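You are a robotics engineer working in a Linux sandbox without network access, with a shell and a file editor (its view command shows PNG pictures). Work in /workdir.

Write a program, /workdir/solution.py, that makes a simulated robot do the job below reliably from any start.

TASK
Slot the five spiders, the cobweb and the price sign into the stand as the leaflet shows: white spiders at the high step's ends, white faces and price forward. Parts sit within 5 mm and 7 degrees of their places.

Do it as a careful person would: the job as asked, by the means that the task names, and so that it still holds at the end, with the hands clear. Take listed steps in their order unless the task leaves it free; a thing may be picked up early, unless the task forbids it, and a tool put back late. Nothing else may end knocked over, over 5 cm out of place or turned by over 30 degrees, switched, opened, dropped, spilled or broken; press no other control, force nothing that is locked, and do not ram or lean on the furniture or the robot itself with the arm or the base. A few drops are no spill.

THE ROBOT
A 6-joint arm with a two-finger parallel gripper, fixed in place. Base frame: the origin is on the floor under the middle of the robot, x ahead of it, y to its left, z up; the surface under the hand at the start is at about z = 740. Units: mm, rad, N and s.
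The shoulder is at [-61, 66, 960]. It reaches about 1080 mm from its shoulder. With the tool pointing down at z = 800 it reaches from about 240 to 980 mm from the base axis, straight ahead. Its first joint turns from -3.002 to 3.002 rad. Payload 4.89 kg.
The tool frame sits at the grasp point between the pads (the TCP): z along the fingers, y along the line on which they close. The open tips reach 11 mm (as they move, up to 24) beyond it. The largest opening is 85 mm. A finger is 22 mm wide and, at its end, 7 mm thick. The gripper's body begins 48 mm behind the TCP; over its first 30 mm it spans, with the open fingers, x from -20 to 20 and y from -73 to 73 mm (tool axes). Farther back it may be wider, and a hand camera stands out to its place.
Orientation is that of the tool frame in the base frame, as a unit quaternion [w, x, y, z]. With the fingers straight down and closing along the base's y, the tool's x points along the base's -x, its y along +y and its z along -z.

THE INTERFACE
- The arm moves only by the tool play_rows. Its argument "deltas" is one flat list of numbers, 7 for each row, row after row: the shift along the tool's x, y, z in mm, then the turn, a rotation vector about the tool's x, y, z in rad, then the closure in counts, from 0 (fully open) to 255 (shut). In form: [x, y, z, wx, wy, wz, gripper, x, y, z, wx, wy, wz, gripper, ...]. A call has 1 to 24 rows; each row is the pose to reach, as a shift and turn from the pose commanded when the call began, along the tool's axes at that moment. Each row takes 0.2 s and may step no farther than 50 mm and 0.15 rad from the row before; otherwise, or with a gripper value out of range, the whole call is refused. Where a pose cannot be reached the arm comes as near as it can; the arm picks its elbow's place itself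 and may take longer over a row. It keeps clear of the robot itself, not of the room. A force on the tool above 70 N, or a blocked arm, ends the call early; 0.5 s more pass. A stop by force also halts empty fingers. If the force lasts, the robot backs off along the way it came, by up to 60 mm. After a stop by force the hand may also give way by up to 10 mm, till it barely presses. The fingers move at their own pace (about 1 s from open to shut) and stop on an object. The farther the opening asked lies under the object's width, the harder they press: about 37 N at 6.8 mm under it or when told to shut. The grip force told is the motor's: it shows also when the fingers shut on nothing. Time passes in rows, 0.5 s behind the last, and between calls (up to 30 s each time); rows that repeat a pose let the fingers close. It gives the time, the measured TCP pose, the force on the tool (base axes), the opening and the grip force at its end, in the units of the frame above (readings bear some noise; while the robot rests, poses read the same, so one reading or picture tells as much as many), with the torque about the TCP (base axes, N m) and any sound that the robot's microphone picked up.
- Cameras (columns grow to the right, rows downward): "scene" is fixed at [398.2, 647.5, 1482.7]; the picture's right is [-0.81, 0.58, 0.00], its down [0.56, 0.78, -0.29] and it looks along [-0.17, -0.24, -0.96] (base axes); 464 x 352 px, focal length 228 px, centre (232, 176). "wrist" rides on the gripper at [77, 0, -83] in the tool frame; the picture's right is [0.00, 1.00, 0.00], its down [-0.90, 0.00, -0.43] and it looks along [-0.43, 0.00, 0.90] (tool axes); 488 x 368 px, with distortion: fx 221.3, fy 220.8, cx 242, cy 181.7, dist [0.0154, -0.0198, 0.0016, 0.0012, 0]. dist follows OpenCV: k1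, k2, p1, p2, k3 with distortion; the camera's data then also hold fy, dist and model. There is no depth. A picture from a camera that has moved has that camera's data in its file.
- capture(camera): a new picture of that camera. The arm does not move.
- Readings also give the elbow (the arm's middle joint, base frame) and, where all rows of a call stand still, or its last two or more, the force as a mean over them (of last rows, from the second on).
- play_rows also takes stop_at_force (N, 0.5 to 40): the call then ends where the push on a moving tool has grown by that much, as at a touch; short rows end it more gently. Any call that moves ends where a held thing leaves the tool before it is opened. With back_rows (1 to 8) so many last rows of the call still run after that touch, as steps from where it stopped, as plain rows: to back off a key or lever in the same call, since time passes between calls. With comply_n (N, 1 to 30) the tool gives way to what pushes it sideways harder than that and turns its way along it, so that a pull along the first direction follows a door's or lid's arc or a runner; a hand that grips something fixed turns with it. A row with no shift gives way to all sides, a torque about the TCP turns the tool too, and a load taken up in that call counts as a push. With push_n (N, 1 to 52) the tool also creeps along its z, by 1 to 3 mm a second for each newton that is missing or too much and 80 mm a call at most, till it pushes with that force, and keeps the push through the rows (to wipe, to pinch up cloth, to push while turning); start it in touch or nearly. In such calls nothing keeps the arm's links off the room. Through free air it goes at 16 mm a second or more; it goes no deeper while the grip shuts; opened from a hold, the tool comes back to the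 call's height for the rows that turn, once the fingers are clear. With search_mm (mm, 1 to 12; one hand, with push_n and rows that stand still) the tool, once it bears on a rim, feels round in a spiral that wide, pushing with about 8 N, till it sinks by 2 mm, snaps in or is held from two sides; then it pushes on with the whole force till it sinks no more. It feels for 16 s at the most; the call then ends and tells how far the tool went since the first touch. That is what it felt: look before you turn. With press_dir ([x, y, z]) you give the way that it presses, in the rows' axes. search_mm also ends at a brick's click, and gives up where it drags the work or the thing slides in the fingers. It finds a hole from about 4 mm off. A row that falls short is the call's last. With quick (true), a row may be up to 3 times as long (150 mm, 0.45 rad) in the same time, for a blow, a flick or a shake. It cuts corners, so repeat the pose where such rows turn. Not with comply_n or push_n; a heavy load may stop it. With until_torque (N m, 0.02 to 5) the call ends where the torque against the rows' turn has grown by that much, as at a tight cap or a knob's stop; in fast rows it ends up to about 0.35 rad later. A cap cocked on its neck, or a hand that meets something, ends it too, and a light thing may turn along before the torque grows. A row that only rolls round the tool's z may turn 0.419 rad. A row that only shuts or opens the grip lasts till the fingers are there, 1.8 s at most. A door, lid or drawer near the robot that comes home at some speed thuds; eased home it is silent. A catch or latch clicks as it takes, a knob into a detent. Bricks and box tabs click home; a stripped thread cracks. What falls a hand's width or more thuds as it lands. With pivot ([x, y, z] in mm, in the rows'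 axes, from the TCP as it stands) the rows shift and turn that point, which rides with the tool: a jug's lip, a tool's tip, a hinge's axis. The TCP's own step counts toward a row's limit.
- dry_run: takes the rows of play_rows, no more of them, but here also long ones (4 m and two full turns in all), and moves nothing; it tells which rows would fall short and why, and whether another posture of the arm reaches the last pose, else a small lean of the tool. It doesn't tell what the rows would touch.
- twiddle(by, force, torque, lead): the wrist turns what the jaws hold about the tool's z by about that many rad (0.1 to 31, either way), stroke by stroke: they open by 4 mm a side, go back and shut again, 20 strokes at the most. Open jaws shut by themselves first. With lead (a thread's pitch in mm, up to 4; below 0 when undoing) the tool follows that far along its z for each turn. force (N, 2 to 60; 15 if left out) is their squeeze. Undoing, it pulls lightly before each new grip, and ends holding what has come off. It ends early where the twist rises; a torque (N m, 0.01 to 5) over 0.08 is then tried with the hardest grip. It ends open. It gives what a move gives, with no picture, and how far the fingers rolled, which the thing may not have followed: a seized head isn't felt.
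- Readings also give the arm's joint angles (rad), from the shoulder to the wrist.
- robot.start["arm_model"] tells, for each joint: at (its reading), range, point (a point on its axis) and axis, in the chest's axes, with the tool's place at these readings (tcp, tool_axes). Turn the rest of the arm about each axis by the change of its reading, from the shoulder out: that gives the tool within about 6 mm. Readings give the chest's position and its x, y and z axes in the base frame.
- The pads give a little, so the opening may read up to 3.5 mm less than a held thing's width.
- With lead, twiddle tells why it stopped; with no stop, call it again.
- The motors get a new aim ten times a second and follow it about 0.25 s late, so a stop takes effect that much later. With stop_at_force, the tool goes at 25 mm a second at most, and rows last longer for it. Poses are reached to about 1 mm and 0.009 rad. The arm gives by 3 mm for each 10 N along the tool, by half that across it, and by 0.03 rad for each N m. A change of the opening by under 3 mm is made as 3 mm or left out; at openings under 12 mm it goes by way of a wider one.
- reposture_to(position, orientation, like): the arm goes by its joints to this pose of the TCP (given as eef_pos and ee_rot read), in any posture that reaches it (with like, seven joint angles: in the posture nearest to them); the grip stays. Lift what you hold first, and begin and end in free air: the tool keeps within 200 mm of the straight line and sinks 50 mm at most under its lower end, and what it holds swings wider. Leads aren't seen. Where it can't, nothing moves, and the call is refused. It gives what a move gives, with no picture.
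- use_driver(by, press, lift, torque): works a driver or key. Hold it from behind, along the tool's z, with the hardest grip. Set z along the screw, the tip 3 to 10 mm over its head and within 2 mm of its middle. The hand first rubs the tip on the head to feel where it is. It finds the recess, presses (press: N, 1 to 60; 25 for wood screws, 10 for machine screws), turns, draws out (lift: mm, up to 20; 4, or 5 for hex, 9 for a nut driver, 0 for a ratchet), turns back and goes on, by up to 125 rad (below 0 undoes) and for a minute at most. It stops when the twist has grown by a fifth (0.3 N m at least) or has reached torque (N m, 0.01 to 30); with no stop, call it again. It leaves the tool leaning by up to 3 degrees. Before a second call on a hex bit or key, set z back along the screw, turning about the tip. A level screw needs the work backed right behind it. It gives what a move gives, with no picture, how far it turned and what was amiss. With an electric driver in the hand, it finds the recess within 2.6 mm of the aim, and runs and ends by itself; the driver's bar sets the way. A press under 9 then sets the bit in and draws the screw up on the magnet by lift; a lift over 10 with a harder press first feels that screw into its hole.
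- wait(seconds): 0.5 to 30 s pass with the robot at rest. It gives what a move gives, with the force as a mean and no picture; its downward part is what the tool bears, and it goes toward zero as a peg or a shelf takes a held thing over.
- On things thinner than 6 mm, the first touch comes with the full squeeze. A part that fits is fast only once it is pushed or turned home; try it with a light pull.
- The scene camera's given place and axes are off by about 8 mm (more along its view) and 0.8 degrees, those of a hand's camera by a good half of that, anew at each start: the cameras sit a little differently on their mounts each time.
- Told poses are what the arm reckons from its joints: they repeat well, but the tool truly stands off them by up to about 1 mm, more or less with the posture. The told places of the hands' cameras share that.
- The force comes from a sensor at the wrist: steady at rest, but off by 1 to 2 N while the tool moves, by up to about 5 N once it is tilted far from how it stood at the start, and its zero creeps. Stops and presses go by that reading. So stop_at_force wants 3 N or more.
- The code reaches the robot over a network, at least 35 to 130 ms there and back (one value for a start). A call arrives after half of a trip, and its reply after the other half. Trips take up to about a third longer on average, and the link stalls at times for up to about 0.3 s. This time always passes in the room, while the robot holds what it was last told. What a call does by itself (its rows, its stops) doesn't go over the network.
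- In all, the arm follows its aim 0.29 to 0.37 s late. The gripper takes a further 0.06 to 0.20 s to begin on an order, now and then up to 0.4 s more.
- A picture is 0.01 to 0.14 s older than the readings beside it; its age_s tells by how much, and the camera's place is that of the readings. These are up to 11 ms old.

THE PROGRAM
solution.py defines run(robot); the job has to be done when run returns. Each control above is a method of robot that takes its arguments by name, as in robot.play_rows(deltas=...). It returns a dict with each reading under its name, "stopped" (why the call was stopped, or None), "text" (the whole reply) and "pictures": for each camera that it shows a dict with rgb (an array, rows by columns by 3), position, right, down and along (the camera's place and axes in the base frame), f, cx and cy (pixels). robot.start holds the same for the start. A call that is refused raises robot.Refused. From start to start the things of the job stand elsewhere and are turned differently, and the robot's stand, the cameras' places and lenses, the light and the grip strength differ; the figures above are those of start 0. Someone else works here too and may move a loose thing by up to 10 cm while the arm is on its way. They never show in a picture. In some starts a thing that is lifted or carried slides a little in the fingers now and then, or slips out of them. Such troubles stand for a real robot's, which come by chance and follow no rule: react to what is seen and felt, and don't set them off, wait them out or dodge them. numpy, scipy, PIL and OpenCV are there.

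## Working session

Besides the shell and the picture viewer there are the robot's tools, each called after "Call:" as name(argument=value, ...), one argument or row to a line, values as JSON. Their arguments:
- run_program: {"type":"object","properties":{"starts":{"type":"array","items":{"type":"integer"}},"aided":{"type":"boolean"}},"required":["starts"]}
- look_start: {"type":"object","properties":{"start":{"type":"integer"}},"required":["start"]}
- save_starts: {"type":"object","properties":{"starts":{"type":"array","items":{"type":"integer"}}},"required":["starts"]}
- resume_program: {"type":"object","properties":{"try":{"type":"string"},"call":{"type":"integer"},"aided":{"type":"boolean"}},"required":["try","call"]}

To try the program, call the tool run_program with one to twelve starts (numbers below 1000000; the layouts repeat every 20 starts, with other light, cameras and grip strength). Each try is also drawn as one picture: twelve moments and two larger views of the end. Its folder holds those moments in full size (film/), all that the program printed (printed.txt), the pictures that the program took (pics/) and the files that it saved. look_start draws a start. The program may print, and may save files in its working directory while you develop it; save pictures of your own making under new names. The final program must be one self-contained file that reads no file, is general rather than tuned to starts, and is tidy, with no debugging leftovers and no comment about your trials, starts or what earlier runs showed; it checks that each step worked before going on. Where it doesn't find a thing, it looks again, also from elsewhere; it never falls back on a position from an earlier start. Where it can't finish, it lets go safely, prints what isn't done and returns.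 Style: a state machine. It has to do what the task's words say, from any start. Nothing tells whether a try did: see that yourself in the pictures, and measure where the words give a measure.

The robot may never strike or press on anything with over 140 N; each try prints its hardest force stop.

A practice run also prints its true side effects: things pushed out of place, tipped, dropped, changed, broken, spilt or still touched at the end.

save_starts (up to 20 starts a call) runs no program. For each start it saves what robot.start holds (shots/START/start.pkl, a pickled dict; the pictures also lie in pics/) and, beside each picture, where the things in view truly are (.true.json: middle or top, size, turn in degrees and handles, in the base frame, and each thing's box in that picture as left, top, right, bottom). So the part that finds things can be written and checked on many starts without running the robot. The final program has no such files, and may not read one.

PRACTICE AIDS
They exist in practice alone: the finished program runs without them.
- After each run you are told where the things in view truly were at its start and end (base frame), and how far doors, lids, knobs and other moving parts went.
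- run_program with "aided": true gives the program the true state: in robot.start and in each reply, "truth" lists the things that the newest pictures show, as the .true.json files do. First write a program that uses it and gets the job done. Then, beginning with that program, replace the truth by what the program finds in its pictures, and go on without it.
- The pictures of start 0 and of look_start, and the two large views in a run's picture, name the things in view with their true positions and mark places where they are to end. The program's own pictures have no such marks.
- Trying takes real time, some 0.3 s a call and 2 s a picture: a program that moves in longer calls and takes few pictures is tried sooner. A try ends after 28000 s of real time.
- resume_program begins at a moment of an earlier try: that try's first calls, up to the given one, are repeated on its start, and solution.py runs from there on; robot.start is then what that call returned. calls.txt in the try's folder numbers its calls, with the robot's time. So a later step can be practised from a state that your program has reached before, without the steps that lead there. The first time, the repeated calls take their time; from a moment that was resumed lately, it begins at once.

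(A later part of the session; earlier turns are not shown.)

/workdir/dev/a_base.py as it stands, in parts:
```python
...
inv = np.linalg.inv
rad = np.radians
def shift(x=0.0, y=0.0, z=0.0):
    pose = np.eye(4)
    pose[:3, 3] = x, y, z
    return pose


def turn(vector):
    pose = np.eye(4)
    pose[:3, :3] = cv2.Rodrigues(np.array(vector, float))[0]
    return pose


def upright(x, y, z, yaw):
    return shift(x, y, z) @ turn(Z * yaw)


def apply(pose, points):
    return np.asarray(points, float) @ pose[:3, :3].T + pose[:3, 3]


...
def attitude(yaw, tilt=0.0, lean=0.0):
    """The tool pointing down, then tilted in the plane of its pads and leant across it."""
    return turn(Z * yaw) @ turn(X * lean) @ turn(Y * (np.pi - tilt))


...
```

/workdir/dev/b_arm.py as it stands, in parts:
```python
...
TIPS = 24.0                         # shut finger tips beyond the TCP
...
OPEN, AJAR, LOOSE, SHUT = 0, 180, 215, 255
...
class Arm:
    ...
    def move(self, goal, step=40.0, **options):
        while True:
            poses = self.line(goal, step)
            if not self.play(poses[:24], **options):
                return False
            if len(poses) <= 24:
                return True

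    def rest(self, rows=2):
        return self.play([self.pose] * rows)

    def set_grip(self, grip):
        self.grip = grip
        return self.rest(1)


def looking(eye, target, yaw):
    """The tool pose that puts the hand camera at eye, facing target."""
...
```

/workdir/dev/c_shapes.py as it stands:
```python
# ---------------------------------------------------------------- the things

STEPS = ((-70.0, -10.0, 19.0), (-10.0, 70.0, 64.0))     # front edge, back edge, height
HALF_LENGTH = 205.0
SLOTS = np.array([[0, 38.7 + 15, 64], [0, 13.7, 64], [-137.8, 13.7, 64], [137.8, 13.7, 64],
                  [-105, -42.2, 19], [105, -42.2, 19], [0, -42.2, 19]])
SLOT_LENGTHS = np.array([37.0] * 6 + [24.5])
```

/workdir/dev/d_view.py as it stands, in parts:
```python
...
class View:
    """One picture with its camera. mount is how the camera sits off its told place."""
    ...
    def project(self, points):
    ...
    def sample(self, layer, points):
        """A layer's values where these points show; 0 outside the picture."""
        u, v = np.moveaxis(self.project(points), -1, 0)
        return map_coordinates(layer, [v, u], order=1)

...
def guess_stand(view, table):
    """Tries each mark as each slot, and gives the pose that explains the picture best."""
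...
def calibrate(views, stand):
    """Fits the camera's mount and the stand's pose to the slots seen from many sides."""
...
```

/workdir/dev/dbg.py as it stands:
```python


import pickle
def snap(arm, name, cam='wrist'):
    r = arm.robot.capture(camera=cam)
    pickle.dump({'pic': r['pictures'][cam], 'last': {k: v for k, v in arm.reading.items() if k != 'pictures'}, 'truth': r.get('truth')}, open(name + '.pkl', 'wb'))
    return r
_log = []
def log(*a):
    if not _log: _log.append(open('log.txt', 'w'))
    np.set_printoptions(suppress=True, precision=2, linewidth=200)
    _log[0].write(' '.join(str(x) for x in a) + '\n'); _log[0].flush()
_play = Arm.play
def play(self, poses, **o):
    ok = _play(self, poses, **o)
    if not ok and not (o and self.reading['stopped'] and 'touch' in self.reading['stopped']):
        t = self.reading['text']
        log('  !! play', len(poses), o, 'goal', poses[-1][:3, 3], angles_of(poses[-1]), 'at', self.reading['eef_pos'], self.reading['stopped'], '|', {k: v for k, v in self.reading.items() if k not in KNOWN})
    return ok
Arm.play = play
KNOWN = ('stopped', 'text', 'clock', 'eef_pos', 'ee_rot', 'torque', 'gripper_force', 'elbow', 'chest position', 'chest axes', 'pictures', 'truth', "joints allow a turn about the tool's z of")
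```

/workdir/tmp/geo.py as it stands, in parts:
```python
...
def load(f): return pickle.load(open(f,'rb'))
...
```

```bash
cd /workdir/dev
cat > t_cal2.py <<'EOF'
import pickle,time,sys
exec(''.join(open(f).read() for f in ['a_base.py','b_arm.py','c_shapes.py','d_view.py']))
np.set_printoptions(suppress=True,precision=2,linewidth=200)
L=lambda s,n: pickle.load(open(f'../runs/009_start{s}/{n}.pkl','rb'))
acc=[]
for s in range(10):
    vs=[View(L(s,n)['pic']) for n in ['find','cal0','cal1','cal2','cal3','cal4']]
    m,S,n,rms,seen=calibrate(vs,guess_stand(vs[0],740))
    f0=vs[0].focal.copy()
    def err(x):
        for v in vs: v.mount=m@shift(*x[:3])@turn(x[3:6]); v.focal=f0*(1+x[6])
        P=apply(S,SLOTS+x[7:].reshape(7,3))
        return np.r_[np.ravel([v.project(P[k])-px for v,k,px in seen]),x[7:]/30,x[6]*30]
    r=least_squares(err,np.zeros(28),x_scale='jac',loss='soft_l1',f_scale=0.3)
    print(s,round(np.sqrt((r.fun**2).mean()),3),r.x[:3],round(r.x[6]*100,2),'x',r.x[7::3],'y',r.x[8::3],'z',r.x[9::3].round(1)); acc.append(r.x[7:])
    if s in (0,1,8):
        ims=[]
        v=vs[3]
        for k in range(7):
            xs,ys=np.meshgrid(np.arange(-24,24,.2),np.arange(6,-6,-.2))
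            uv=v.project(apply(S,SLOTS[k]+np.stack([xs,ys,0*xs],-1))).astype(np.float32)
            ims.append(cv2.remap(np.clip(v.rgb-8,0,255).astype(np.uint8),uv[...,0],uv[...,1],cv2.INTER_CUBIC))
        cv2.imwrite(f'../tmp/s{s}.png',np.vstack(ims)[...,::-1])
print(np.mean(acc,0).reshape(7,3))
cv2.imwrite('../tmp/a.png',np.hstack([cv2.imread(f'../tmp/s{s}.png') for s in (0,1,8)]))
EOF
python t_cal2.py
```

```text
0 0.104 [-0.29  0.22  0.41] -0.15 x [-0.48 -0.12  0.27  0.15 -0.34  0.38  0.05] y [-0.03 -0.03 -0.2   0.6  -0.32  0.47 -0.  ] z [-0.2 -0.1 -0.3  0.3 -0.5 -0.1 -0.2]
1 0.113 [-0.3   0.15  0.4 ] 0.09 x [-0.74 -0.13  1.35 -0.23  0.13 -0.01  0.03] y [-0.26 -0.15 -0.3   0.51 -0.15  0.55  0.1 ] z [-0.1  0.3 -0.   0.1 -0.2  0.3  0.1]
2 0.086 [0.13 0.12 0.46] -0.07 x [-0.42 -0.    0.57 -0.17 -0.08 -0.1  -0.06] y [-0.12  0.02  0.07  0.24 -0.09  0.19 -0.13] z [ 0.  -0.2 -0.5  0.5 -0.1  0.2 -0.1]
3 0.126 [-0.06 -0.14  1.81] 0.17 x [-0.23  0.01  1.75 -0.72  0.56 -1.07 -0.05] y [-0.6  -0.17 -0.21  0.19  0.31  0.7   0.43] z [ 0.1 -0.3 -0.2 -0.2  0.8  0.6  0.7]
4 0.119 [0.16 0.05 0.66] 0.23 x [-0.41 -0.09  1.07 -0.42  0.36 -0.38 -0.09] y [-0.34 -0.09 -0.13  0.33 -0.05  0.46  0.12] z [-0.2 -0.2 -0.7  0.1  0.4 -0.   0.3]
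5 0.11 [ 0.05  0.14 -0.7 ] -0.43 x [-0.4   0.03 -0.44  1.03 -1.03  1.    0.1 ] y [ 0.28  0.1   0.07  0.46 -0.57 -0.03 -0.44] z [ 0.1 -0.1 -0.1  0.2 -0.2 -0.8 -0.2]
6 0.126 [0.11 0.05 0.6 ] -0.57 x [-0.29  0.    0.24  0.57 -0.77  0.29 -0.19] y [ 0.11  0.01  0.31  0.01 -0.07 -0.22 -0.26] z [-0.1 -0.   0.3  0.3 -0.2  0.  -0.1]
7 0.11 [-0.38 -0.01 -0.49] -0.0 x [-0.39 -0.15  0.83  0.75 -0.76  0.26  0.08] y [-0.03 -0.09  0.07  0.13 -0.09  0.04 -0.06] z [-0.1  0.1  0.3 -0.2 -0.  -0.4  0.1]
8 0.133 [-0.15  0.01  0.54] -0.22 x [-0.51  0.05  0.66  0.56 -0.29  0.43 -0.07] y [-0.12 -0.07 -0.4   0.62 -0.36  0.43 -0.04] z [ 0.2  0.   0.2 -0.1 -0.  -1.3 -0. ]
9 0.094 [ 0.07  0.   -0.95] -0.08 x [-0.11  0.04  0.33  1.07 -0.75  0.37 -0.07] y [ 0.26  0.07  0.5  -0.08  0.02 -0.36 -0.32] z [-0.2 -0.2  0.5 -0.2  0.1 -0.1  0.1]
[[-0.4  -0.09 -0.06]
 [-0.04 -0.04 -0.05]
 [ 0.66 -0.02 -0.05]
 [ 0.26  0.3   0.09]
 [-0.3  -0.14 -0.  ]
 [ 0.12  0.22 -0.16]
 [-0.03 -0.06  0.07]]
```

View /workdir/tmp/a.png

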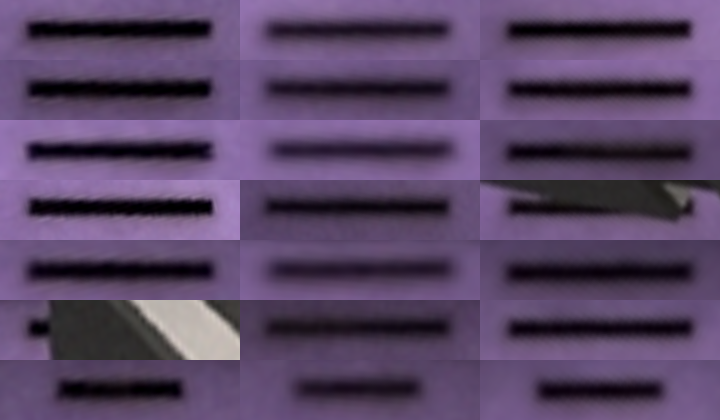

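```bash
cd /workdir/dev
cat >> dbg.py <<'EOF'
def setup(robot):
    arm = Arm(robot)
    T = robot.start['truth']
    p = arm.pose; p[2, 3] = 1060; arm.move(p)
    st = [t for t in T if 'stand' in t['name']][0]
    c = np.array([*st['centre'][:2], 780.0]); h = np.arctan2(c[1], c[0] - 60) - 0.25
    vs = []
    for i, (dy, tilt, ht, side) in enumerate([(-2.4, 0.0, 230, 0), (-0.8, 0.45, 210, 0), (0.0, 0.2, 210, 0.3), (0.8, 0.1, 230, -0.3), (2.4, 0.45, 210, 0)]):
        F = upright(*c, h + dy)
        arm.move(looking(apply(F, [-np.tan(tilt) * ht, np.tan(side) * ht, ht + 30]), apply(F, [0, 0, 30]), h + dy)); arm.rest()
        vs.append(View(robot.capture(camera='wrist')['pictures']['wrist']))
    m, S, n, rms, _ = calibrate(vs, guess_stand(vs[0], 740))
    log('cal', n, rms, m.tolist(), S.tolist())
    p = arm.pose; p[2, 3] = 1050; arm.move(p)
    return arm, m, S, T
def gripping(x, z, tilt=0., side=0):
    return shift(x, 0, z) @ attitude(np.pi * side, tilt) @ shift(z=-TIPS)
def tpose(t): return upright(*t['centre'][:2], 753, rad(t['yaw']))
def pick(arm, P, G):
    arm.grip = AJAR
    arm.move(shift(z=1050 - (P @ G)[2, 3]) @ P @ G); arm.move(P @ G @ shift(z=-60)); arm.move(P @ G, 15)
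    arm.set_grip(SHUT); H = inv(arm.pose) @ P; H[1, 3] = 0
    arm.move(shift(z=15) @ P @ G, 5); arm.move(shift(z=1030 - (P @ G)[2, 3]) @ P @ G)
    return inv(G)
def rel(arm, slot, H):
    r = inv(slot) @ arm.pose @ H
    return np.r_[r[:3, 3], np.degrees(Rotation.from_matrix(r[:3, :3]).as_rotvec())]
EOF
cat > e_t.py <<'EOF'
def run(robot):
    arm, m, S, T = setup(robot)
    P = tpose([t for t in T if 'white' in t['name']][-1])
    H = pick(arm, P, gripping(0, 46)); G = inv(H)
    slot = S @ shift(*SLOTS[1])
    arm.move(shift(z=1030 - (slot @ G)[2, 3]) @ slot @ G); arm.move(slot @ shift(0, 12, 10) @ G); snap(arm, 'above')
    arm.move(slot @ shift(0, 12, -5) @ G, stop_at_force=3); log('touch', rel(arm, slot, H), arm.force, arm.reading['stopped'], arm.reading['text'])
    for y in np.arange(-2, 2.1, 0.5):
        for x in np.arange(-3, 3.1, 1):
            arm.move(slot @ shift(0, 0, 4) @ G)
            arm.move(slot @ shift(x, y, 2.5) @ G); a = rel(arm, slot, H)
            arm.move(slot @ shift(x, y, -6) @ G, 2, stop_at_force=3)
            log(x, y, 'from', a[:3], 'to', rel(arm, slot, H), 'F', arm.force @ slot[:3, :3], 'T', np.array(arm.reading['torque']) @ slot[:3, :3], bool(arm.reading['stopped']))
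    arm.move(slot @ shift(0, 0, 10) @ G); snap(arm, 'after')
EOF
cat > mk.sh <<'EOF'
cat a_base.py b_arm.py c_shapes.py d_view.py dbg.py $1 > ../solution.py
EOF
sed -i "s/if not ok and not (o and self.reading\['stopped'\] and 'touch' in self.reading\['stopped'\]):/if not ok and not (o and self.reading['stopped']):/" dbg.py
sh mk.sh e_t.py
```

```text
(no output)
```

Call:
run_program(
  starts=[1],
  aided=true,
)

```text
start 1: the program ran to its end; ended at 265 s after 220 calls; force stops 0; side effects: sp white1 is still touched; picture: runs/014_start1/film.png
truly, at the start (base frame, mm): stepped display stand middle [389.0, 326.0, 772.0], turned 128.0 degrees; brown display spider middle [120.0, 530.0, 803.0], turned -44.0 degrees; brown display spider middle [599.0, 53.0, 803.0], turned -60.0 degrees; brown display spider middle [702.0, 114.0, 803.0], turned -60.0 degrees; white display spider middle [161.0, 573.0, 803.0], turned -44.0 degrees; white display spider middle [651.0, 84.0, 803.0], turned -60.0 degrees; cobweb cutout middle [202.0, 614.0, 836.0], turned -44.0 degrees; price sign middle [547.0, 23.0, 782.0], turned -60.0 degrees; spider leaflet middle [588.0, 496.0, 873.0], turned -52.0 degrees; spider and cobweb board middle [141.0, 551.0, 751.0], turned -44.0 degrees
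truly, at the end (base frame, mm): stepped display stand middle [389.0, 326.0, 772.0], turned 128.0 degrees; brown display spider middle [120.0, 530.0, 803.0], turned -44.0 degrees; brown display spider middle [599.0, 53.0, 803.0], turned -60.0 degrees; white display spider middle [161.0, 573.0, 803.0], turned -44.0 degrees; white display spider middle [379.0, 316.0, 864.0], turned 128.0 degrees; cobweb cutout middle [202.0, 614.0, 836.0], turned -44.0 degrees; price sign middle [547.0, 23.0, 782.0], turned -60.0 degrees; spider leaflet middle [588.0, 496.0, 873.0], turned -52.0 degrees; spider and cobweb board middle [141.0, 551.0, 751.0], turned -44.0 degrees; spider and price board middle [625.0, 69.0, 751.0], turned -60.0 degrees
```

```bash
cd /workdir; cat runs/014_start1/log.txt | cut -c1-400
```

```text
cal 30 0.3210267229008577 [[0.9999713566345606, -0.006359690580442215, 0.004103686898068556, 2.279454552243652], [0.006366140644334224, 0.9999785181138785, -0.0015606293820621922, -0.12761556529170157], [-0.004093673623153266, 0.0015867093283379163, 0.9999903620484422, 0.6159629482589174], [0.0, 0.0, 0.0, 1.0]] [[-0.6122261558665892, -0.7906827012606377, 0.0, 389.01441058313003], [0.79068270126063
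touch [-0.83 12.34  0.18  0.1   0.31 -0.21] [-0.1  0.1  1.5] stopped in row 1: the force on the tool changed by as much as was asked; the commanded pose now lies on the row's line, as far along as the tool got clock: 55.8
eef_pos: [368.8, 309.4, 874.5]
ee_rot: [0.002, 0.897, -0.442, 0.002]
wrist_force: [-0.1, 0.1, 1.5]
torque: [0.02, -0.02, 0.0]
finger_gap: 3.3
gripper_force: 15.5
joint angles: [0.478, 0.072, 0.0, 2.251, 2.321, 1.576, -1.747]
elbow: [83.0, 20.2, 1383.9]
joints allow a turn about the tool's z of: [4.712, -1.222]
chest position: [0.0, -0.1, 959.9]
chest axes: [[1.0, 0.0, 0.0], [0.0, 1.0, 0.0], [0.0, 0.0, 1.0]]
stopped in row 1: the force on the tool changed by as much as was asked; the commanded pose now lies on the row's line, as far along as the tool got
-3.0 -2.0 from [-3.04 -1.58  2.98] to [-2.9  -1.56  0.08  0.2  -0.16 -0.21] F [0.2 0.1 0.7] T [-0.05  0.04  0.01] True
-2.0 -2.0 from [-1.69 -2.22  2.88] to [-1.55 -2.11  0.08  0.    0.   -0.11] F [-0.48 -0.13  0.7 ] T [ 0.   -0.06  0.  ] True
-1.0 -2.0 from [-1.41 -2.09  2.28] to [-1.43 -1.95  0.08  0.    0.    0.3 ] F [ 0.1 -0.2  0.3] T [-0.01  0.03  0.  ] True
0.0 -2.0 from [-0.62 -1.56  2.88] to [-0.7  -1.5  -0.02  0.    0.   -0.21] F [ 0.52 -0.15  0.9 ] T [-0.    0.03  0.  ] True
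1.0 -2.0 from [ 1.55 -2.36  3.18] to [ 0.49 -1.92 -0.02  0.    0.   -0.21] F [-0.06 -0.08  0.4 ] T [ 0.02 -0.03 -0.02] True
2.0 -2.0 from [ 2.36 -2.61  2.38] to [ 2.28 -2.55  0.08  0.    0.   -0.21] F [0.06 0.08 0.8 ] T [-0.06 -0.01  0.  ] True
3.0 -2.0 from [ 3.12 -2.44  2.18] to [ 3.17 -2.22  0.08  0.    0.    0.3 ] F [-0.1 -0.3  0.6] T [-0.   -0.02  0.  ] True
-3.0 -1.5 from [-3.07 -1.95  3.18] to [-3.09 -1.81 -0.02  0.    0.   -0.21] F [-0.11  0.34  0.3 ] T [-0.06 -0.02  0.  ] True
-2.0 -1.5 from [-1.97 -0.52  2.98] to [-1.92 -1.44 -0.02  0.    0.   -0.21] F [-0.22  0.04  0.7 ] T [-0.04 -0.04 -0.02] True
-1.0 -1.5 from [-0.86 -1.38  1.98] to [-0.8  -1.3  -0.02  0.    0.   -0.21] F [ 0.05 -0.42  1.1 ] T [ 0.02  0.01 -0.01] True
0.0 -1.5 from [ 0.32 -1.16  2.98] to [ 0.15 -0.79 -0.52  0.15 -0.05  0.19] F [ 0.14  0.02 -0.2 ] T [ 0.01 -0.01  0.01] True
1.0 -1.5 from [ 1.19 -1.21  2.48] to [ 0.92 -1.68 -0.02 -0.26  0.    0.04] F [-0.26 -0.18  0.4 ] T [ 0.01 -0.04  0.01] True
2.0 -1.5 from [ 2.27 -0.97  2.08] to [ 1.99 -0.8  -0.32  0.    0.   -0.21] F [-0.28 -0.04  0.4 ] T [ 0.   -0.01  0.  ] True
3.0 -1.5 from [ 2.87 -2.12  2.58] to [ 3.32 -1.7  -0.02  0.    0.   -0.21] F [ 0.32 -0.24  0.4 ] T [0.01 0.03 0.  ] True
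-3.0 -1.0 from [-3.14 -0.25  1.78] to [-3.16 -1.25 -0.02  0.    0.    0.3 ] F [-0.04 -0.22  0.6 ] T [0.02 0.01 0.  ] True
-2.0 -1.0 from [-1.97 -1.02  2.88] to [-2.   -0.79 -0.12 -0.05  0.1  -0.21] F [-0.32 -0.26  0.5 ] T [ 0.04 -0.01 -0.01] True
-1.0 -1.0 from [-0.62 -2.11  3.08] to [-1.02 -1.26 -0.12  0.    0.   -0.21] F [0.04 0.22 0.8 ] T [-0.02 -0.01  0.01] True
0.0 -1.0 from [-0.36 -1.29  2.28] to [-0.15 -0.59 -0.62  0.1   0.05 -0.21] F [-0.15  0.62  0.1 ] T [-0.04 -0.05  0.01] True
1.0 -1.0 from [ 1.24 -1.53  2.48] to [ 1.23 -1.72 -0.02 -0.15  0.05 -0.06] F [-0.22  0.04  0.9 ] T [-0.02 -0.07 -0.01] True
2.0 -1.0 from [ 2.   -0.96  2.28] to [ 1.85 -0.43 -0.62 -0.15  0.05 -0.06] F [-0.61  0.35  0.4 ] T [-0.08 -0.04 -0.01] True
3.0 -1.0 from [ 3.1  -1.27  2.88] to [ 2.94 -1.15 -0.22 -0.15  0.05 -0.21] F [-0.08  0.06  0.6 ] T [-0.02 -0.03 -0.01] True
-3.0 -0.5 from [-3.08  0.17  2.28] to [-2.72 -0.15 -0.12 -0.1  -0.31 -0.11] F [ 0.33 -0.39  0.8 ] T [0.05 0.03 0.02] True
-2.0 -0.5 from [-2.25 -0.78  2.88] to [-2.13 -0.83 -0.12  0.26  0.25  0.3 ] F [ 0.18 -0.26  0.9 ] T [0. 0. 0.] True
-1.0 -0.5 from [-0.7   0.17  2.68] to [-1.52 -0.46 -0.22 -0.15  0.31 -0.21] F [ 0.08 -0.06  0.6 ] T [ 0.    0.02 -0.01] True
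0.0 -0.5 from [ 0.1  -0.16  1.98] to [ 0.49 -0.04 -1.82 -0.   -0.26 -0.21] F [0.14 0.02 0.5 ] T [ 0.01 -0.04  0.  ] True
1.0 -0.5 from [ 1.39 -0.05  2.38] to [ 1.58 -0.45 -1.22  0.05 -0.1  -0.21] F [0.48 0.13 0.2 ] T [0.05 0.06 0.  ] True
2.0 -0.5 from [ 1.35 -1.57  2.68] to [ 1.57 -0.37 -1.22 -0.2   0.16 -0.06] F [-0.42 -0.05  0.7 ] T [ 0.01 -0.01 -0.01] True
3.0 -0.5 from [ 2.78 -0.93  2.18] to [ 3.05 -0.25 -0.12 -0.2   0.16 -0.06] F [ 0.04 -0.28  0.5 ] T [ 0.04 -0.   -0.01] True
-3.0 0.0 from [-2.86  0.45  1.98] to [-3.17  0.36  0.08  0.46 -0.16 -0.06] F [-0.06 -0.08  0.2 ] T [-0.   -0.02 -0.01] True
-2.0 0.0 from [-1.67 -0.14  1.98] to [-1.21  0.08 -0.02 -0.1  -0.05  0.3 ] F [0.  0.  0.7] T [-0.05  0.    0.  ] True
-1.0 0.0 from [-1.23  0.22  2.88] to [-1.37  0.2  -0.22 -0.1  -0.05 -0.21] F [-0.16  0.12  0.6 ] T [-0.01 -0.02  0.  ] True
0.0 0.0 from [1.11 0.3  2.88] to [ 0.4   0.56 -2.12 -0.16 -0.2   0.3 ] F [ 0.16 -0.12  0.4 ] T [ 0.02 -0.03 -0.01] True
1.0 0.0 from [1.05 0.35 2.38] to [ 1.12  0.11 -5.82 -0.   -0.26 -0.21] F [-0.18  0.26  0.7 ] T [ 0.07 -0.01  0.01] False
2.0 0.0 from [ 3.05 -0.5   2.58] to [ 2.61  0.28 -0.12 -0.1  -0.05 -0.06] F [-0.16  0.12  0.4 ] T [-0.01 -0.03 -0.01] True
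3.0 0.0 from [ 3.31 -0.77  2.88] to [ 3.19  0.42  0.08  0.    0.   -0.06] F [-0.04 -0.22  0.9 ] T [ 0.02 -0.06 -0.01] True
-3.0 0.5 from [-3.37 -0.61  2.48] to [-3.45  0.6  -0.12 -0.05  0.1  -0.06] F [0.28 0.04 0.5 ] T [-0.01  0.03  0.  ] True
-2.0 0.5 from [-1.58 -0.09  1.98] to [-1.89  0.65 -0.22 -0.05  0.1  -0.06] F [0.  0.  0.3] T [-0.02 -0.02  0.  ] True
-1.0 0.5 from [-0.73 -0.13  1.98] to [-1.91  0.79 -0.12 -0.05  0.1  -0.06] F [-0.06 -0.08  0.6 ] T [-0.02 -0.02  0.01] True
0.0 0.5 from [ 0.63 -0.17  1.98] to [ 0.02  0.09 -1.32  0.    0.   -0.06] F [0.42 0.05 0.6 ] T [-0.02 -0.02 -0.01] True
1.0 0.5 from [0.57 1.2  1.88] to [ 0.85  0.09 -5.32  0.    0.26 -0.11] F [-0.14 -0.02  0.1 ] T [ 0.07 -0.04  0.01] False
2.0 0.5 from [1.46 0.23 2.38] to [ 1.08  0.55 -1.62  0.    0.26 -0.21] F [-0.56 -0.07  0.5 ] T [ 0.02  0.02 -0.02] True
3.0 0.5 from [2.19 1.33 1.58] to [ 1.66 -0.07 -1.02 -0.05  0.36  0.3 ] F [-0.3  0.1  0.5] T [-0.04  0.04  0.01] True
-3.0 1.0 from [-3.56  0.6   2.88] to [-3.83  0.73 -0.32  0.05  0.41 -0.21] F [0.32 0.26 0.6 ] T [-0.03  0.05 -0.01] True
-2.0 1.0 from [-1.82  0.94  2.68] to [-1.84  0.46 -0.02 -0.41 -0.2  -0.21] F [0.17 0.38 0.5 ] T [-0.03  0.02  0.01] True
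-1.0 1.0 from [-0.1   0.97  2.78] to [-0.21  1.22 -1.22  0.1  -0.21  0.3 ] F [ 0.33 -0.39  0.5 ] T [-0.02 -0.1   0.01] True
0.0 1.0 from [0.79 1.2  2.58] to [ 0.4   0.66 -1.42 -0.   -0.26 -0.21] F [ 0.59 -0.71  0.1 ] T [-0.05 -0.06  0.02] True
1.0 1.0 from [0.57 1.19 2.08] to [ 0.95  0.33 -2.62 -0.05 -0.15 -0.21] F [-0.36 -1.11 -0.4 ] T [-0.04 -0.04  0.03] True
2.0 1.0 from [2.06 0.67 2.18] to [ 1.06  0.78 -1.82 -0.05  0.36  0.3 ] F [-0.6  -0.29  0.  ] T [-0.01  0.08  0.01] True
3.0 1.0 from [2.45 1.65 2.48] to [ 1.79  0.74 -1.12  0.    0.   -0.21] F [-0.97  0.38  0.5 ] T [-0.09  0.03  0.  ] True
-3.0 1.5 from [-3.36  1.    2.98] to [-3.39  1.07 -0.32 -0.2   0.16 -0.21] F [-0.31 -0.4   0.7 ] T [ 0.02 -0.03  0.  ] True
-2.0 1.5 from [-2.28  1.98  2.58] to [-2.3   1.5  -0.02  0.    0.    0.04] F [-0.09 -0.44  0.6 ] T [0.01 0.   0.  ] True
-1.0 1.5 from [-0.07  2.13  1.98] to [-1.17  1.85 -0.12  0.1   0.05  0.04] F [-0.1  0.2  1. ] T [-0.06 -0.06  0.  ] True
0.0 1.5 from [0.32 0.81 2.68] to [-0.07  2.24 -0.02  0.26 -0.    0.14] F [-0.06 -0.08  0.8 ] T [ 0.03 -0.04  0.  ] True
1.0 1.5 from [1.19 1.88 2.78] to [ 0.68  2.03 -0.02 -0.1  -0.05 -0.06] F [-0.03 -0.36  0.5 ] T [ 0.02 -0.01  0.01] True
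2.0 1.5 from [2.12 1.31 2.58] to [ 1.9   1.35 -1.02  0.26 -0.    0.3 ] F [ 0.11 -0.84  1.  ] T [-0.01  0.05 -0.02] True
3.0 1.5 from [3.11 1.21 2.18] to [ 2.96  1.41 -0.12  0.26 -0.    0.3 ] F [ 0.5  -0.01  0.7 ] T [ 0.01  0.06 -0.02] True
-3.0 2.0 from [-3.18  1.16  2.98] to [-3.24  1.49 -0.22 -0.15  0.05  0.3 ] F [-0.26 -0.18  1.  ] T [ 0.01 -0.03  0.  ] True
-2.0 2.0 from [-1.74  1.6   2.78] to [-2.25  1.61 -0.12 -0.15  0.05  0.14] F [-0.36  0.03  0.7 ] T [-0.01 -0.04  0.  ] True
-1.0 2.0 from [-1.01  1.82  3.38] to [-0.87  1.84 -0.22 -0.1  -0.05  0.04] F [ 0.11 -0.34  1.  ] T [ 0.04 -0.02 -0.01] True
0.0 2.0 from [-0.73  1.85  2.88] to [ 0.18  2.15 -0.22  0.05 -0.1   0.04] F [-0.32  0.24  0.7 ] T [-0.03 -0.07 -0.01] True
1.0 2.0 from [0.95 3.04 2.28] to [ 1.26  2.07 -0.22  0.05 -0.1  -0.21] F [ 0.04 -0.28  0.2 ] T [ 0.03 -0.01 -0.01] True
2.0 2.0 from [1.72 1.75 2.18] to [ 2.44  1.7  -0.42  0.1  -0.21 -0.21] F [-0.09 -0.44  0.6 ] T [ 0.02 -0.    0.  ] True
3.0 2.0 from [2.67 2.12 2.28] to [ 2.75  2.05 -0.12  0.21  0.1   0.04] F [0.28 0.04 1.3 ] T [-0.02  0.01 -0.01] True
```

```bash
cd /workdir/dev
cat > e_t.py <<'EOF'
def run(robot):
    arm = Arm(robot); arm.grip = SHUT
    import re
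    m = np.array(M); S = np.array(SS); G = gripping(0, 46); H = inv(G) 
    slot = S @ shift(*SLOTS[1]) @ shift(0.9, 0.3, 0)
    def rep(tag):
        t = arm.reading
        log(tag, rel(arm, slot, H), 'F', arm.force @ slot[:3, :3], t['clock'], (t['stopped'] or '')[:200], {k: v for k, v in t.items() if k not in KNOWN + ('joint angles', 'wrist_force', 'finger_gap', 'mean force')})
    def above(x, y, z=2.5):
        arm.move(slot @ shift(0, 0, 4) @ G, 4); arm.move(slot @ shift(x, y, z) @ G); rep('  from')
    for x, y in [(0, 0), (1, 0), (0, 1), (-1, -1), (1, 0.8)]:
        above(x, y); arm.move(slot @ shift(x, y, -14) @ G, 2, stop_at_force=10); rep('F10')
    for x, y in [(0, 0), (1, 0), (0, 1), (-1, -1)]:
        above(x, y, 1); arm.play([arm.pose] * 10, push_n=8); rep('push8')
    for x, y in [(0, 0), (2, 0), (0, 2), (-2, -2), (3.5, 1), (-1, 3.5)]:
        above(x, y, 1); arm.play([arm.pose] * 2, push_n=10, search_mm=5); rep('search')
    above(0, 0); arm.play([arm.pose] * 2, push_n=10, search_mm=5); rep('in')
    arm.move(slot @ shift(0, 0, -8) @ G); rep('seated')
    for a in (1, 2, 3, 4, 5, 6):
        arm.move(slot @ shift(0, 0, -3) @ turn(X * rad(a)) @ shift(0, 0, -5) @ G); arm.rest(); rep('lean %d' % a); log(np.array(arm.reading['torque']) @ slot[:3, :3])
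    arm.move(slot @ shift(0, 0, -8) @ G)
    for a in (1, 2, 3, 4, 5, 6):
        arm.move(slot @ shift(a, 0, -8) @ G); arm.rest(); rep('x %d' % a)
    snap(arm, 'end')
EOF
python - <<'EOF'
l=open('../runs/014_start1/log.txt').readline()
i=l.index('[['); j=l.index(']]')+2
open('e_t.py','a').write('M='+l[i:j]+'\nSS='+l[j:].strip()+'\n')
EOF
sed -i "s/if not ok and not (o and self.reading\['stopped'\]):/if not ok and not (o and self.reading['stopped']):/" dbg.py; sh mk.sh e_t.py; sed -n 26,36p ../runs/014_start1/calls.txt
```

```text
26 52.7 s play_rows
27 54.3 s play_rows
28 54.3 s capture
29 55.8 s play_rows
30 56.7 s play_rows
31 57.7 s play_rows
32 59.0 s play_rows
33 60.0 s play_rows
34 60.9 s play_rows
35 62.3 s play_rows
36 63.2 s play_rows
```

Call:
resume_program(
  try="runs/014_start1",
  call=32,
  aided=true,
)

```text
start 1: the program ran to its end; ended at 225 s after 75 calls; force stops 0; side effects: sp white1 is still touched; picture: runs/015_start1/film.png
truly, at the start (base frame, mm): stepped display stand middle [389.0, 326.0, 772.0], turned 128.0 degrees; brown display spider middle [120.0, 530.0, 803.0], turned -44.0 degrees; brown display spider middle [599.0, 53.0, 803.0], turned -60.0 degrees; brown display spider middle [702.0, 114.0, 803.0], turned -60.0 degrees; white display spider middle [161.0, 573.0, 803.0], turned -44.0 degrees; white display spider middle [651.0, 84.0, 803.0], turned -60.0 degrees; cobweb cutout middle [202.0, 614.0, 836.0], turned -44.0 degrees; price sign middle [547.0, 23.0, 782.0], turned -60.0 degrees; spider leaflet middle [588.0, 496.0, 873.0], turned -52.0 degrees; spider and cobweb board middle [141.0, 551.0, 751.0], turned -44.0 degrees
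truly, at the end (base frame, mm): stepped display stand middle [389.0, 326.0, 772.0], turned 128.0 degrees; brown display spider middle [120.0, 530.0, 803.0], turned -44.0 degrees; brown display spider middle [599.0, 53.0, 803.0], turned -60.0 degrees; white display spider middle [161.0, 573.0, 803.0], turned -44.0 degrees; white display spider middle [373.0, 324.0, 862.0], turned 127.0 degrees; cobweb cutout middle [202.0, 614.0, 836.0], turned -44.0 degrees; price sign middle [547.0, 23.0, 782.0], turned -60.0 degrees; spider leaflet middle [588.0, 496.0, 873.0], turned -52.0 degrees; spider and cobweb board middle [141.0, 551.0, 751.0], turned -44.0 degrees; spider and price board middle [625.0, 69.0, 751.0], turned -60.0 degrees
```

```bash
cd /workdir; cat runs/015_start1/log.txt | cut -c1-500
```

```text
  from [-0.32  0.4   2.08  0.05 -0.1  -0.11] F [ 0.02 -0.14  0.  ] 61.1  {}
F10 [-0.4  -0.08 -9.82  0.    0.   -0.06] F [ 0.3 -0.1  1.1] 63.9 stopped in row 9: the force on the tool changed by as much as was asked; the commanded pose now lies on the row's line, as far along as the tool got {'stopped in row 9': "the force on the tool changed by as much as was asked; the commanded pose now lies on the row's line, as far along as the tool got"}
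  from [ 1.29  0.13  1.78  0.    0.   -0.06] F [-0.28 -0.04  0.1 ] 66.4  {}
F10 [ 0.1   0.01 -9.82 -0.05  0.1   0.4 ] F [-0.42 -0.05  1.6 ] 69.0 stopped in row 8: the force on the tool changed by as much as was asked; the commanded pose now lies on the row's line, as far along as the tool got {'stopped in row 8': "the force on the tool changed by as much as was asked; the commanded pose now lies on the row's line, as far along as the tool got"}
  from [ 0.18 -0.05  2.48 -0.05  0.1  -0.11] F [ 0.04  0.22 -0.2 ] 71.5  {}
F10 [ -0.51   0.36 -10.02  -0.05   0.1   -0.06] F [ 0.15 -1.76  1.2 ] 74.3 stopped in row 9: the force on the tool changed by as much as was asked; the commanded pose now lies on the row's line, as far along as the tool got {'stopped in row 9': "the force on the tool changed by as much as was asked; the commanded pose now lies on the row's line, as far along as the tool got"}
  from [-1.09 -1.37  2.18 -0.25  0.26 -0.06] F [0.54 0.21 0.4 ] 76.8  {}
F10 [-0.64 -1.75 -0.02 -0.31  0.1  -0.06] F [-0.02  0.14  1.4 ] 78.5 stopped in row 5: the force on the tool changed by as much as was asked; the commanded pose now lies on the row's line, as far along as the tool got {'stopped in row 5': "the force on the tool changed by as much as was asked; the commanded pose now lies on the row's line, as far along as the tool got"}
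  from [ 2.18  1.51  2.88  0.25 -0.26 -0.06] F [0.01 0.5  0.3 ] 80.5  {}
F10 [ 1.89  0.98 -0.42  0.25 -0.26 -0.06] F [-0.46 -0.27  0.3 ] 82.2 stopped in row 6: the force on the tool changed by as much as was asked; the commanded pose now lies on the row's line, as far along as the tool got {'stopped in row 6': "the force on the tool changed by as much as was asked; the commanded pose now lies on the row's line, as far along as the tool got"}
  from [-0.28  0.58  0.98  0.16  0.2  -0.06] F [ 0.38 -0.17  0.4 ] 84.3  {}
push8 [ -0.3   -0.12 -10.42   0.21   0.36  -0.06] F [0.81 0.89 6.4 ] 87.1  {}
  from [ 1.   -0.32  1.18 -0.41  0.05  0.04] F [0.12 0.16 0.  ] 89.6  {}
push8 [  0.19  -0.   -10.42  -0.15   0.31   0.04] F [-3.02  0.19  2.7 ] 92.3  {}
  from [-0.02  1.4   0.98  0.16  0.2   0.04] F [-0.06 -0.08  0.1 ] 95.0  {}
push8 [ -0.38   0.08 -10.22   0.05   0.15   0.04] F [-0.04 -1.36  1.8 ] 97.7  {}
  from [ 0.59 -1.26  1.08 -0.21 -0.36  0.04] F [-0.02  0.14  0.1 ] 100.2  {}
push8 [-0.63 -1.   -1.12 -0.1  -0.31  0.04] F [-0.04  1.42  7.5 ] 102.9  {}
  from [ 0.13  0.16  1.78 -0.15  0.05  0.04] F [ 0.18 -0.26 -0.2 ] 105.0  {}
search [  4.81  -0.37 -13.82  -0.26   0.     0.66] F [-0.99  0.52  9.4 ] 123.2  {'the tool went since the first touch': [-2.9, 3.8, -3.4]}
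  from [ 2.54  0.34  1.58  0.05 -0.1   0.14] F [ 0.03  0.36 -0.2 ] 125.8  {}
search [  6.87  -0.25 -14.31  -0.67   0.06   0.3 ] F [ 0.37 -0.67  1.  ] 136.0 stopped in row 2: it sank and bears again, or is held from two sides; the commanded pose is now the measured one {'the tool went since the first touch': [-3.2, 2.8, -7.6], 'stopped in row 2': 'it sank and bears again, or is held from two sides; the commanded pose is now the measured one'}
  from [-0.09  1.79  1.78 -0.21 -0.36 -0.21] F [ 0.24 -0.18  0.3 ] 138.7  {}
search [  0.97  -0.37 -13.81  -1.02   0.01  -0.21] F [-0.21 -0.6   2.1 ] 141.8 stopped in row 2: it sank and bears again, or is held from two sides; the commanded pose is now the measured one {'the tool went since the first touch': [-0.3, 1.8, -7.4], 'stopped in row 2': 'it sank and bears again, or is held from two sides; the commanded pose is now the measured one'}
  from [-1.63 -2.07  0.98 -0.05  0.1   0.3 ] F [0.21 0.6  0.2 ] 144.4  {}
search [  0.07  -0.09 -14.32   0.31  -0.1    0.3 ] F [0.42 0.05 1.1 ] 149.7 stopped in row 2: it sank and bears again, or is held from two sides; the commanded pose is now the measured one {'the tool went since the first touch': [-2.9, 0.4, -7.3], 'stopped in row 2': 'it sank and bears again, or is held from two sides; the commanded pose is now the measured one'}
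  from [ 3.57  0.77  0.88 -0.16 -0.2  -0.06] F [ 0.16 -0.12  0.1 ] 152.7  {}
search [  3.05  -0.49 -15.7    1.18  -0.06   0.4 ] F [-0.35  2.17  2.2 ] 160.2 stopped in row 2: it sank and bears again, or is held from two sides; the commanded pose is now the measured one {'the tool went since the first touch': [1.3, 2.1, -0.5], 'stopped in row 2': 'it sank and bears again, or is held from two sides; the commanded pose is now the measured one'}
  from [-1.53  2.87  1.58 -0.46  0.16 -0.11] F [ 0.38 -0.17 -0.2 ] 163.1  {}
search [ -0.17  -0.48 -17.6   -1.18   0.06  -0.06] F [0.26 0.18 1.6 ] 176.1 stopped in row 2: it sank and bears again, or is held from two sides; the commanded pose is now the measured one {'the tool went since the first touch': [1.4, 3.0, -8.9], 'stopped in row 2': 'it sank and bears again, or is held from two sides; the commanded pose is now the measured one'}
  from [ 0.38 -0.09  3.48  0.3  -0.36 -0.06] F [ 0.28  0.04 -0.7 ] 179.0  {}
in [  4.16   0.33 -22.02   0.     0.26   0.45] F [ 0.12 -1.48  9.8 ] 197.9  {'the tool went since the first touch': [-3.4, 2.9, -4.2]}
seated [  0.77   1.69 -12.11   0.56  -0.36  -0.06] F [ 0.2  0.1 -0.9] 198.9  {}
lean 1 [-0.2  -0.76 -7.62  0.51 -0.26 -0.06] F [-0.24  0.18 -0.7 ] 201.0  {}
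[-0.   -0.05 -0.02]
lean 2 [ 0.27  0.21 -7.57  2.1   0.39 -0.11] F [ 0.03  0.36 -0.2 ] 203.1  {}
[-0.03 -0.01 -0.01]
lean 3 [-0.11  0.18 -8.41  3.23 -0.08 -0.11] F [0.23 0.46 0.  ] 205.2  {}
[-0.06 -0.01  0.01]
lean 4 [-0.24  0.62 -7.44  4.05  0.07  0.4 ] F [ 0.15  0.52 -0.4 ] 207.3  {}
[-0.09  0.    0.  ]
lean 5 [ 0.22  0.57 -8.67  4.82 -0.19 -0.01] F [-0.32  0.24 -0.1 ] 209.4  {}
[-0.06 -0.07  0.01]
lean 6 [ 0.17  1.12 -7.61  6.2  -0.15 -0.06] F [-0.01  0.64 -0.5 ] 211.5  {}
[-0.08 -0.01  0.  ]
x 1 [ 1.22  0.91 -8.32  0.31 -0.1  -0.06] F [ 0.18 -0.26  0.3 ] 214.6  {}
x 2 [ 1.59 -0.48 -8.52 -0.16 -0.2  -0.06] F [-0.1  0.2  0.1] 216.7  {}
x 3 [ 3.2  -0.35 -8.52 -0.2   0.16  0.3 ] F [-0.24  0.18  0.2 ] 218.7  {}
x 4 [ 4.01  0.12 -7.62  0.26  0.25 -0.21] F [-0.28 -0.04 -0.1 ] 220.8  {}
x 5 [ 5.65 -0.12 -7.52 -0.21 -0.36  0.3 ] F [-0.3  0.1 -0.1] 222.9  {}
x 6 [ 4.81  0.11 -8.72  0.21  0.36 -0.21] F [0.06 0.08 0.3 ] 225.0  {}
```

```bash
cd /workdir/dev
cat > c_shapes.py <<'EOF'
# ---------------------------------------------------------------- the things

STEPS = ((-70.0, -10.0, 19.0), (-10.0, 70.0, 64.0))     # front edge, back edge, height
HALF_LENGTH = 205.0
SLOTS = np.array([[0, 53.7, 64], [0, 13.7, 64], [-137.6, 13.7, 64], [137.6, 13.7, 64],
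                  [-105, -42.2, 19], [105, -42.2, 19], [0, -42.2, 19]])
SLOT_LENGTHS = np.array([37.0] * 6 + [24.5])
SLOT_DEPTH = 9.8
RAIL_FLOOR = 13.0       # how high above the table a cut-out stands on its board


class Shape:
    """A flat cut-out, drawn from the right half of its outline and of its holes."""

    GRAIN = 4           # cells per mm
    LEFT, BOTTOM = -80, -10

    def __init__(self, half_outline, holes):
        half = np.reshape(half_outline, (-1, 2)).astype(float)
        self.outline = np.vstack([half, half[::-1] * [-1, 1]])
        self.height = half[:, 1].max()
        self.mask = np.zeros((190 * self.GRAIN, 160 * self.GRAIN + 1), np.uint8)
        self.fill(self.outline, 1)
        for hole in holes:
            for side in (1, -1):
                self.fill(np.reshape(hole, (-1, 2)) * [side, 1], 0)

    def fill(self, polygon, value):
        corners = np.round((polygon - [self.LEFT, self.BOTTOM]) * self.GRAIN).astype(np.int32)
        cv2.fillPoly(self.mask, [corners], value)

    def template(self, across, up, blur):
        """Points on and round the face, above the rails, and how much of the face each shows."""
        cover = cv2.GaussianBlur(np.float32(self.mask), (0, 0), blur * self.GRAIN / 2,
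                                 sigmaY=blur * self.GRAIN)
        away = cv2.distanceTransform(1 - self.mask, cv2.DIST_L2, 3) / self.GRAIN
        x, z = np.meshgrid(np.arange(-(75 // across) * across, 76, across), np.arange(12, 175, up))
        cells = np.int32((z - self.BOTTOM) * self.GRAIN), np.int32((x - self.LEFT) * self.GRAIN)
        near = away[cells] < 8
        return np.stack([x, 0 * x - 1.5, z], -1)[near], cover[cells][near]

    def rim(self):
        return np.insert(self.outline, 1, 0, axis=1)


def web_holes():
    """The cobweb's openings: four rings of them between eight spokes."""
    holes = []
    for angle in np.arange(-2, 3) * np.pi / 4:
        out, side = np.array([np.cos(angle), np.sin(angle)]), np.array([-np.sin(angle), np.cos(angle)])
        for inner, outer in ((4, 15), (18, 31), (34, 47), (50, 63.5)):
            holes.append([[0, 98.5] + out * r + side * sign * (r * np.tan(np.pi / 8) - 1.6)
                          for r, sign in ((inner, 1), (outer, 1), (outer, -1), (inner, -1))])
    return holes


SPIDER = Shape(
    [17.7, 0, 17.7, 9.5, 22, 9.5, 30, 26, 33, 29, 37, 30.7, 42, 31, 48, 29.5, 53, 26, 57, 21.5,
     60, 20.3, 62.5, 22, 63, 25, 61, 29, 55, 35, 48, 38.5, 42, 39.5, 33, 38, 33, 46, 38, 49,
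     45, 50, 52, 48.5, 57, 44.5, 60, 42, 63, 43, 64, 46, 62, 50.5, 56, 56, 47, 58.5, 39, 58,
     31, 55, 30, 63, 38, 68.5, 45, 70, 51, 68.5, 56, 65, 59, 64.3, 61.5, 66.5, 61.5, 70, 57, 75,
     51, 78, 45, 78.7, 36, 76.5, 26, 69.3, 20, 75.5, 23, 82, 28, 87, 34, 89, 39, 87.7, 42, 87.7,
     45, 90, 45, 93, 41, 96.5, 34, 98, 27, 96, 20, 90, 15, 83, 12.5, 78.5, 6, 79.5, 0, 80],
    [[3, 55, 6, 63, 13, 66, 20, 63, 24, 55, 20, 47, 13, 44, 6, 47], [0, 22, 12, 25, 19, 36, 0, 34]])
COBWEB = Shape([17.7, 0, 17.7, 9.8, 20, 10, 12, 19, 27.5, 32, 66.5, 71, 66.5, 126, 27.5, 165], web_holes())
SIGN = Shape([11.5, 0, 11.5, 9, 23, 9, 27.2, 10.8, 29, 15, 29, 51, 27.2, 55.2, 23, 57], [])
SHAPES = {"cobweb": COBWEB, "brown spider": SPIDER, "white spider": SPIDER, "price sign": SIGN}


EOF
cat > e_parts.py <<'EOF'
# ---------------------------------------------------------------- finding the cut-outs


def face_layer(view, kind):
    """The picture as one number that is high on this kind's face."""
    red, _, blue = np.moveaxis(view.rgb, -1, 0)
    return blue if kind == "white spider" else red - blue


def likeness(values, cover):
    values, cover = values - values.mean(), cover - cover.mean()
    return values @ cover / (np.linalg.norm(cover) * np.sqrt(values @ values + 9 * len(values)))


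def right_colour(view, kind, pose):
    points, cover = SHAPES[kind].template(3, 3, 1.5)
    face = apply(pose, points[cover > 0.85 * cover.max()])
    red, blue = (np.median(view.sample(layer, face)) for layer in (view.red, view.blue))
    return {"cobweb": blue < -0.08 and red < 0.45, "white spider": abs(blue) < 0.3 and red < 0.15,
            "brown spider": blue < -0.3 and 0.15 < red < 0.6, "price sign": blue < -0.5 and red < 0.3}[kind]


def fit_part(view, kind, pose, free=(0, 1, 3, 5)):
    """Shifts and turns a cut-out, about these of its six axes, till it fits the picture."""
    layer = face_layer(view, kind)
    scale = np.array([1, 1, 1, 0.015, 0.015, 0.015])
    for blur in (3.0, 1.5):
        points, cover = SHAPES[kind].template(2, 2, blur)
        soft = cv2.GaussianBlur(layer, (0, 0), blur / 3)

        def moved(values):
            six = np.zeros(6)
            six[list(free)] = values
            return pose @ shift(*six[:3]) @ turn((six * scale)[3:])

        def cost(values):
            return 2e-4 * values @ values - likeness(view.sample(soft, apply(moved(values), points)), cover)

        simplex = np.vstack([np.zeros(len(free)), np.eye(len(free)) * blur / 2])
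        best = minimize(cost, simplex[0], method="Nelder-Mead",
                        options={"initial_simplex": simplex, "xatol": 0.03, "fatol": 1e-3})
        pose = moved(best.x)
    return pose, -best.fun


def scan_parts(view, kind, middle, reach, cell=2.5):
    """Slides a cut-out's template over a square round middle. Gives the best poses."""
    points, cover = SHAPES[kind].template(5, 5 if kind == "cobweb" else 7, 3.0)
    cover = (cover - cover.mean()) / np.linalg.norm(cover - cover.mean())
    count, border = 2 * int(reach / cell), int(80 / cell)
    line = (np.arange(count + 2 * border) - count / 2 - border) * cell
    ground = np.stack([*np.meshgrid(line, line, indexing="ij"), np.zeros((len(line),) * 2)], -1) + middle
    layer = cv2.GaussianBlur(face_layer(view, kind), (0, 0), 0.8)
    levels = {z: view.sample(layer, ground + Z * z) for z in set(points[:, 2])}
    squares = {z: level * level for z, level in levels.items()}
    ground = ground[border:-border, border:-border]
    to_eye = view.pose[:3, 3] - ground
    best, best_yaw = np.zeros((2, count, count))
    for yaw in rad(np.arange(0, 360, 4)):
        facing = -to_eye @ turn(Z * yaw)[:3, 1] > 0.15 * to_eye[..., 2]
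        if facing.mean() < 0.05:
            continue
        total, square, match = np.zeros((3, count, count), np.float32)
        steps = np.round(apply(turn(Z * yaw), points)[:, :2] / cell).astype(int) + border
        for (i, j), z, weight in zip(steps, points[:, 2], cover):
            window = np.s_[i:i + count, j:j + count]
            total += levels[z][window]
            square += squares[z][window]
            match += weight * levels[z][window]
        score = facing * match / np.sqrt(np.abs(square - total ** 2 / len(cover)) + 25 * len(cover))
        best_yaw[score > best] = yaw
        best = np.maximum(best, score)
    peaks = np.argwhere((best == cv2.dilate(best, np.ones((11, 11)))) & (best > 0.25))
    peaks = sorted(map(tuple, peaks), key=lambda peak: -best[peak])[:8]
    return [upright(*ground[peak], best_yaw[peak]) for peak in peaks]


EOF
cat > load.py <<'EOF'
import pickle,time,sys,json,glob
exec(''.join(open(f).read() for f in ['a_base.py','b_arm.py','c_shapes.py','d_view.py','e_parts.py']))
np.set_printoptions(suppress=True,precision=2,linewidth=200)
L=lambda s,n: pickle.load(open(f'../runs/009_start{s}/{n}.pkl','rb'))
KIND={'brown display spider':'brown spider','white display spider':'white spider','cobweb cutout':'cobweb','price sign':'price sign'}
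def tpose(t,z=753): return upright(*t['centre'][:2], z, rad(t['yaw']))
def six(r): return np.r_[r[:3, 3], np.degrees(Rotation.from_matrix(r[:3, :3]).as_rotvec())]
def rect(v,P,xr=(-75,75),zr=(-5,110),res=0.25,y=-1.5):
    xs,zs=np.meshgrid(np.arange(*xr,res),np.arange(zr[1],zr[0],-res))
    uv=v.project(apply(P,np.stack([xs,0*xs+y,zs],-1))).astype(np.float32)
    return cv2.remap(np.clip(v.rgb-8,0,255).astype(np.uint8),uv[...,0],uv[...,1],cv2.INTER_CUBIC)
def overlay(im,shape,xr=(-75,75),zr=(-5,110),res=0.25):
    im=np.ascontiguousarray(im); cs,_=cv2.findContours(shape.mask,cv2.RETR_LIST,cv2.CHAIN_APPROX_NONE)
    for c in cs:
        p=c[:,0]/4+[shape.LEFT,shape.BOTTOM]; q=np.column_stack([(p[:,0]-xr[0])/res,(zr[1]-p[:,1])/res])
        cv2.polylines(im,[np.int32(np.round(q))],True,(0,255,255),1)
    return im
EOF
cat > t_shape.py <<'EOF'
exec(open('load.py').read())
c=np.load('../tmp/corr16.npy'); m=shift(*c[:3])@turn(c[3:])
ims=[]
for n,kind,idx in [('A2','brown spider',0),('B2','brown spider',0),('B3','brown spider',0),('A3','brown spider',0),('A2','price sign',0),('B2','cobweb',0)]:
    d=pickle.load(open(f'../runs/003_start16/{n}.pkl','rb')); v=View(d['pic'],m)
    ts=sorted([t for t in d['truth'] if KIND.get(t['name'])==kind],key=lambda t:np.linalg.norm(t['centre']-v.pose[:3,3]))
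    P,sc=fit_part(v,kind,tpose(ts[0]),(0,1,3,5)); print(n,sc,six(inv(tpose(ts[0]))@P),apply(inv(P),v.pose[:3,3]))
    zr=(55,170) if kind=='cobweb' else (-5,110)
    ims.append(overlay(rect(v,P,zr=zr),SHAPES[kind],zr=zr))
cv2.imwrite('../tmp/a.png',np.vstack([np.hstack(ims[:3]),np.hstack(ims[3:])])[...,::-1])
EOF
python t_shape.py
```

```text
A2 0.826370738165259 [ 0.36 -0.3  -0.    0.6   0.   -0.24] [   0.57 -196.75  217.6 ]
B2 0.909895191307635 [ 0.81  0.62 -0.    0.34 -0.   -0.31] [   0.13 -198.05  216.99]
B3 0.9390081365980697 [ 0.52  0.31  0.    0.06 -0.   -0.04] [  -1.46 -227.8   155.86]
A3 0.7686511876739952 [ 0.34 -0.43  0.    0.3  -0.   -0.43] [   0.98 -228.02  157.6 ]
A2 0.864595905220783 [ 0.71 -1.74 -0.   -1.2   0.    0.01] [  -0.25 -141.84  212.61]
B2 0.8124056452531884 [ 1.55  2.73  0.02  2.02 -0.   -0.56] [   1.25 -311.86  226.96]
```

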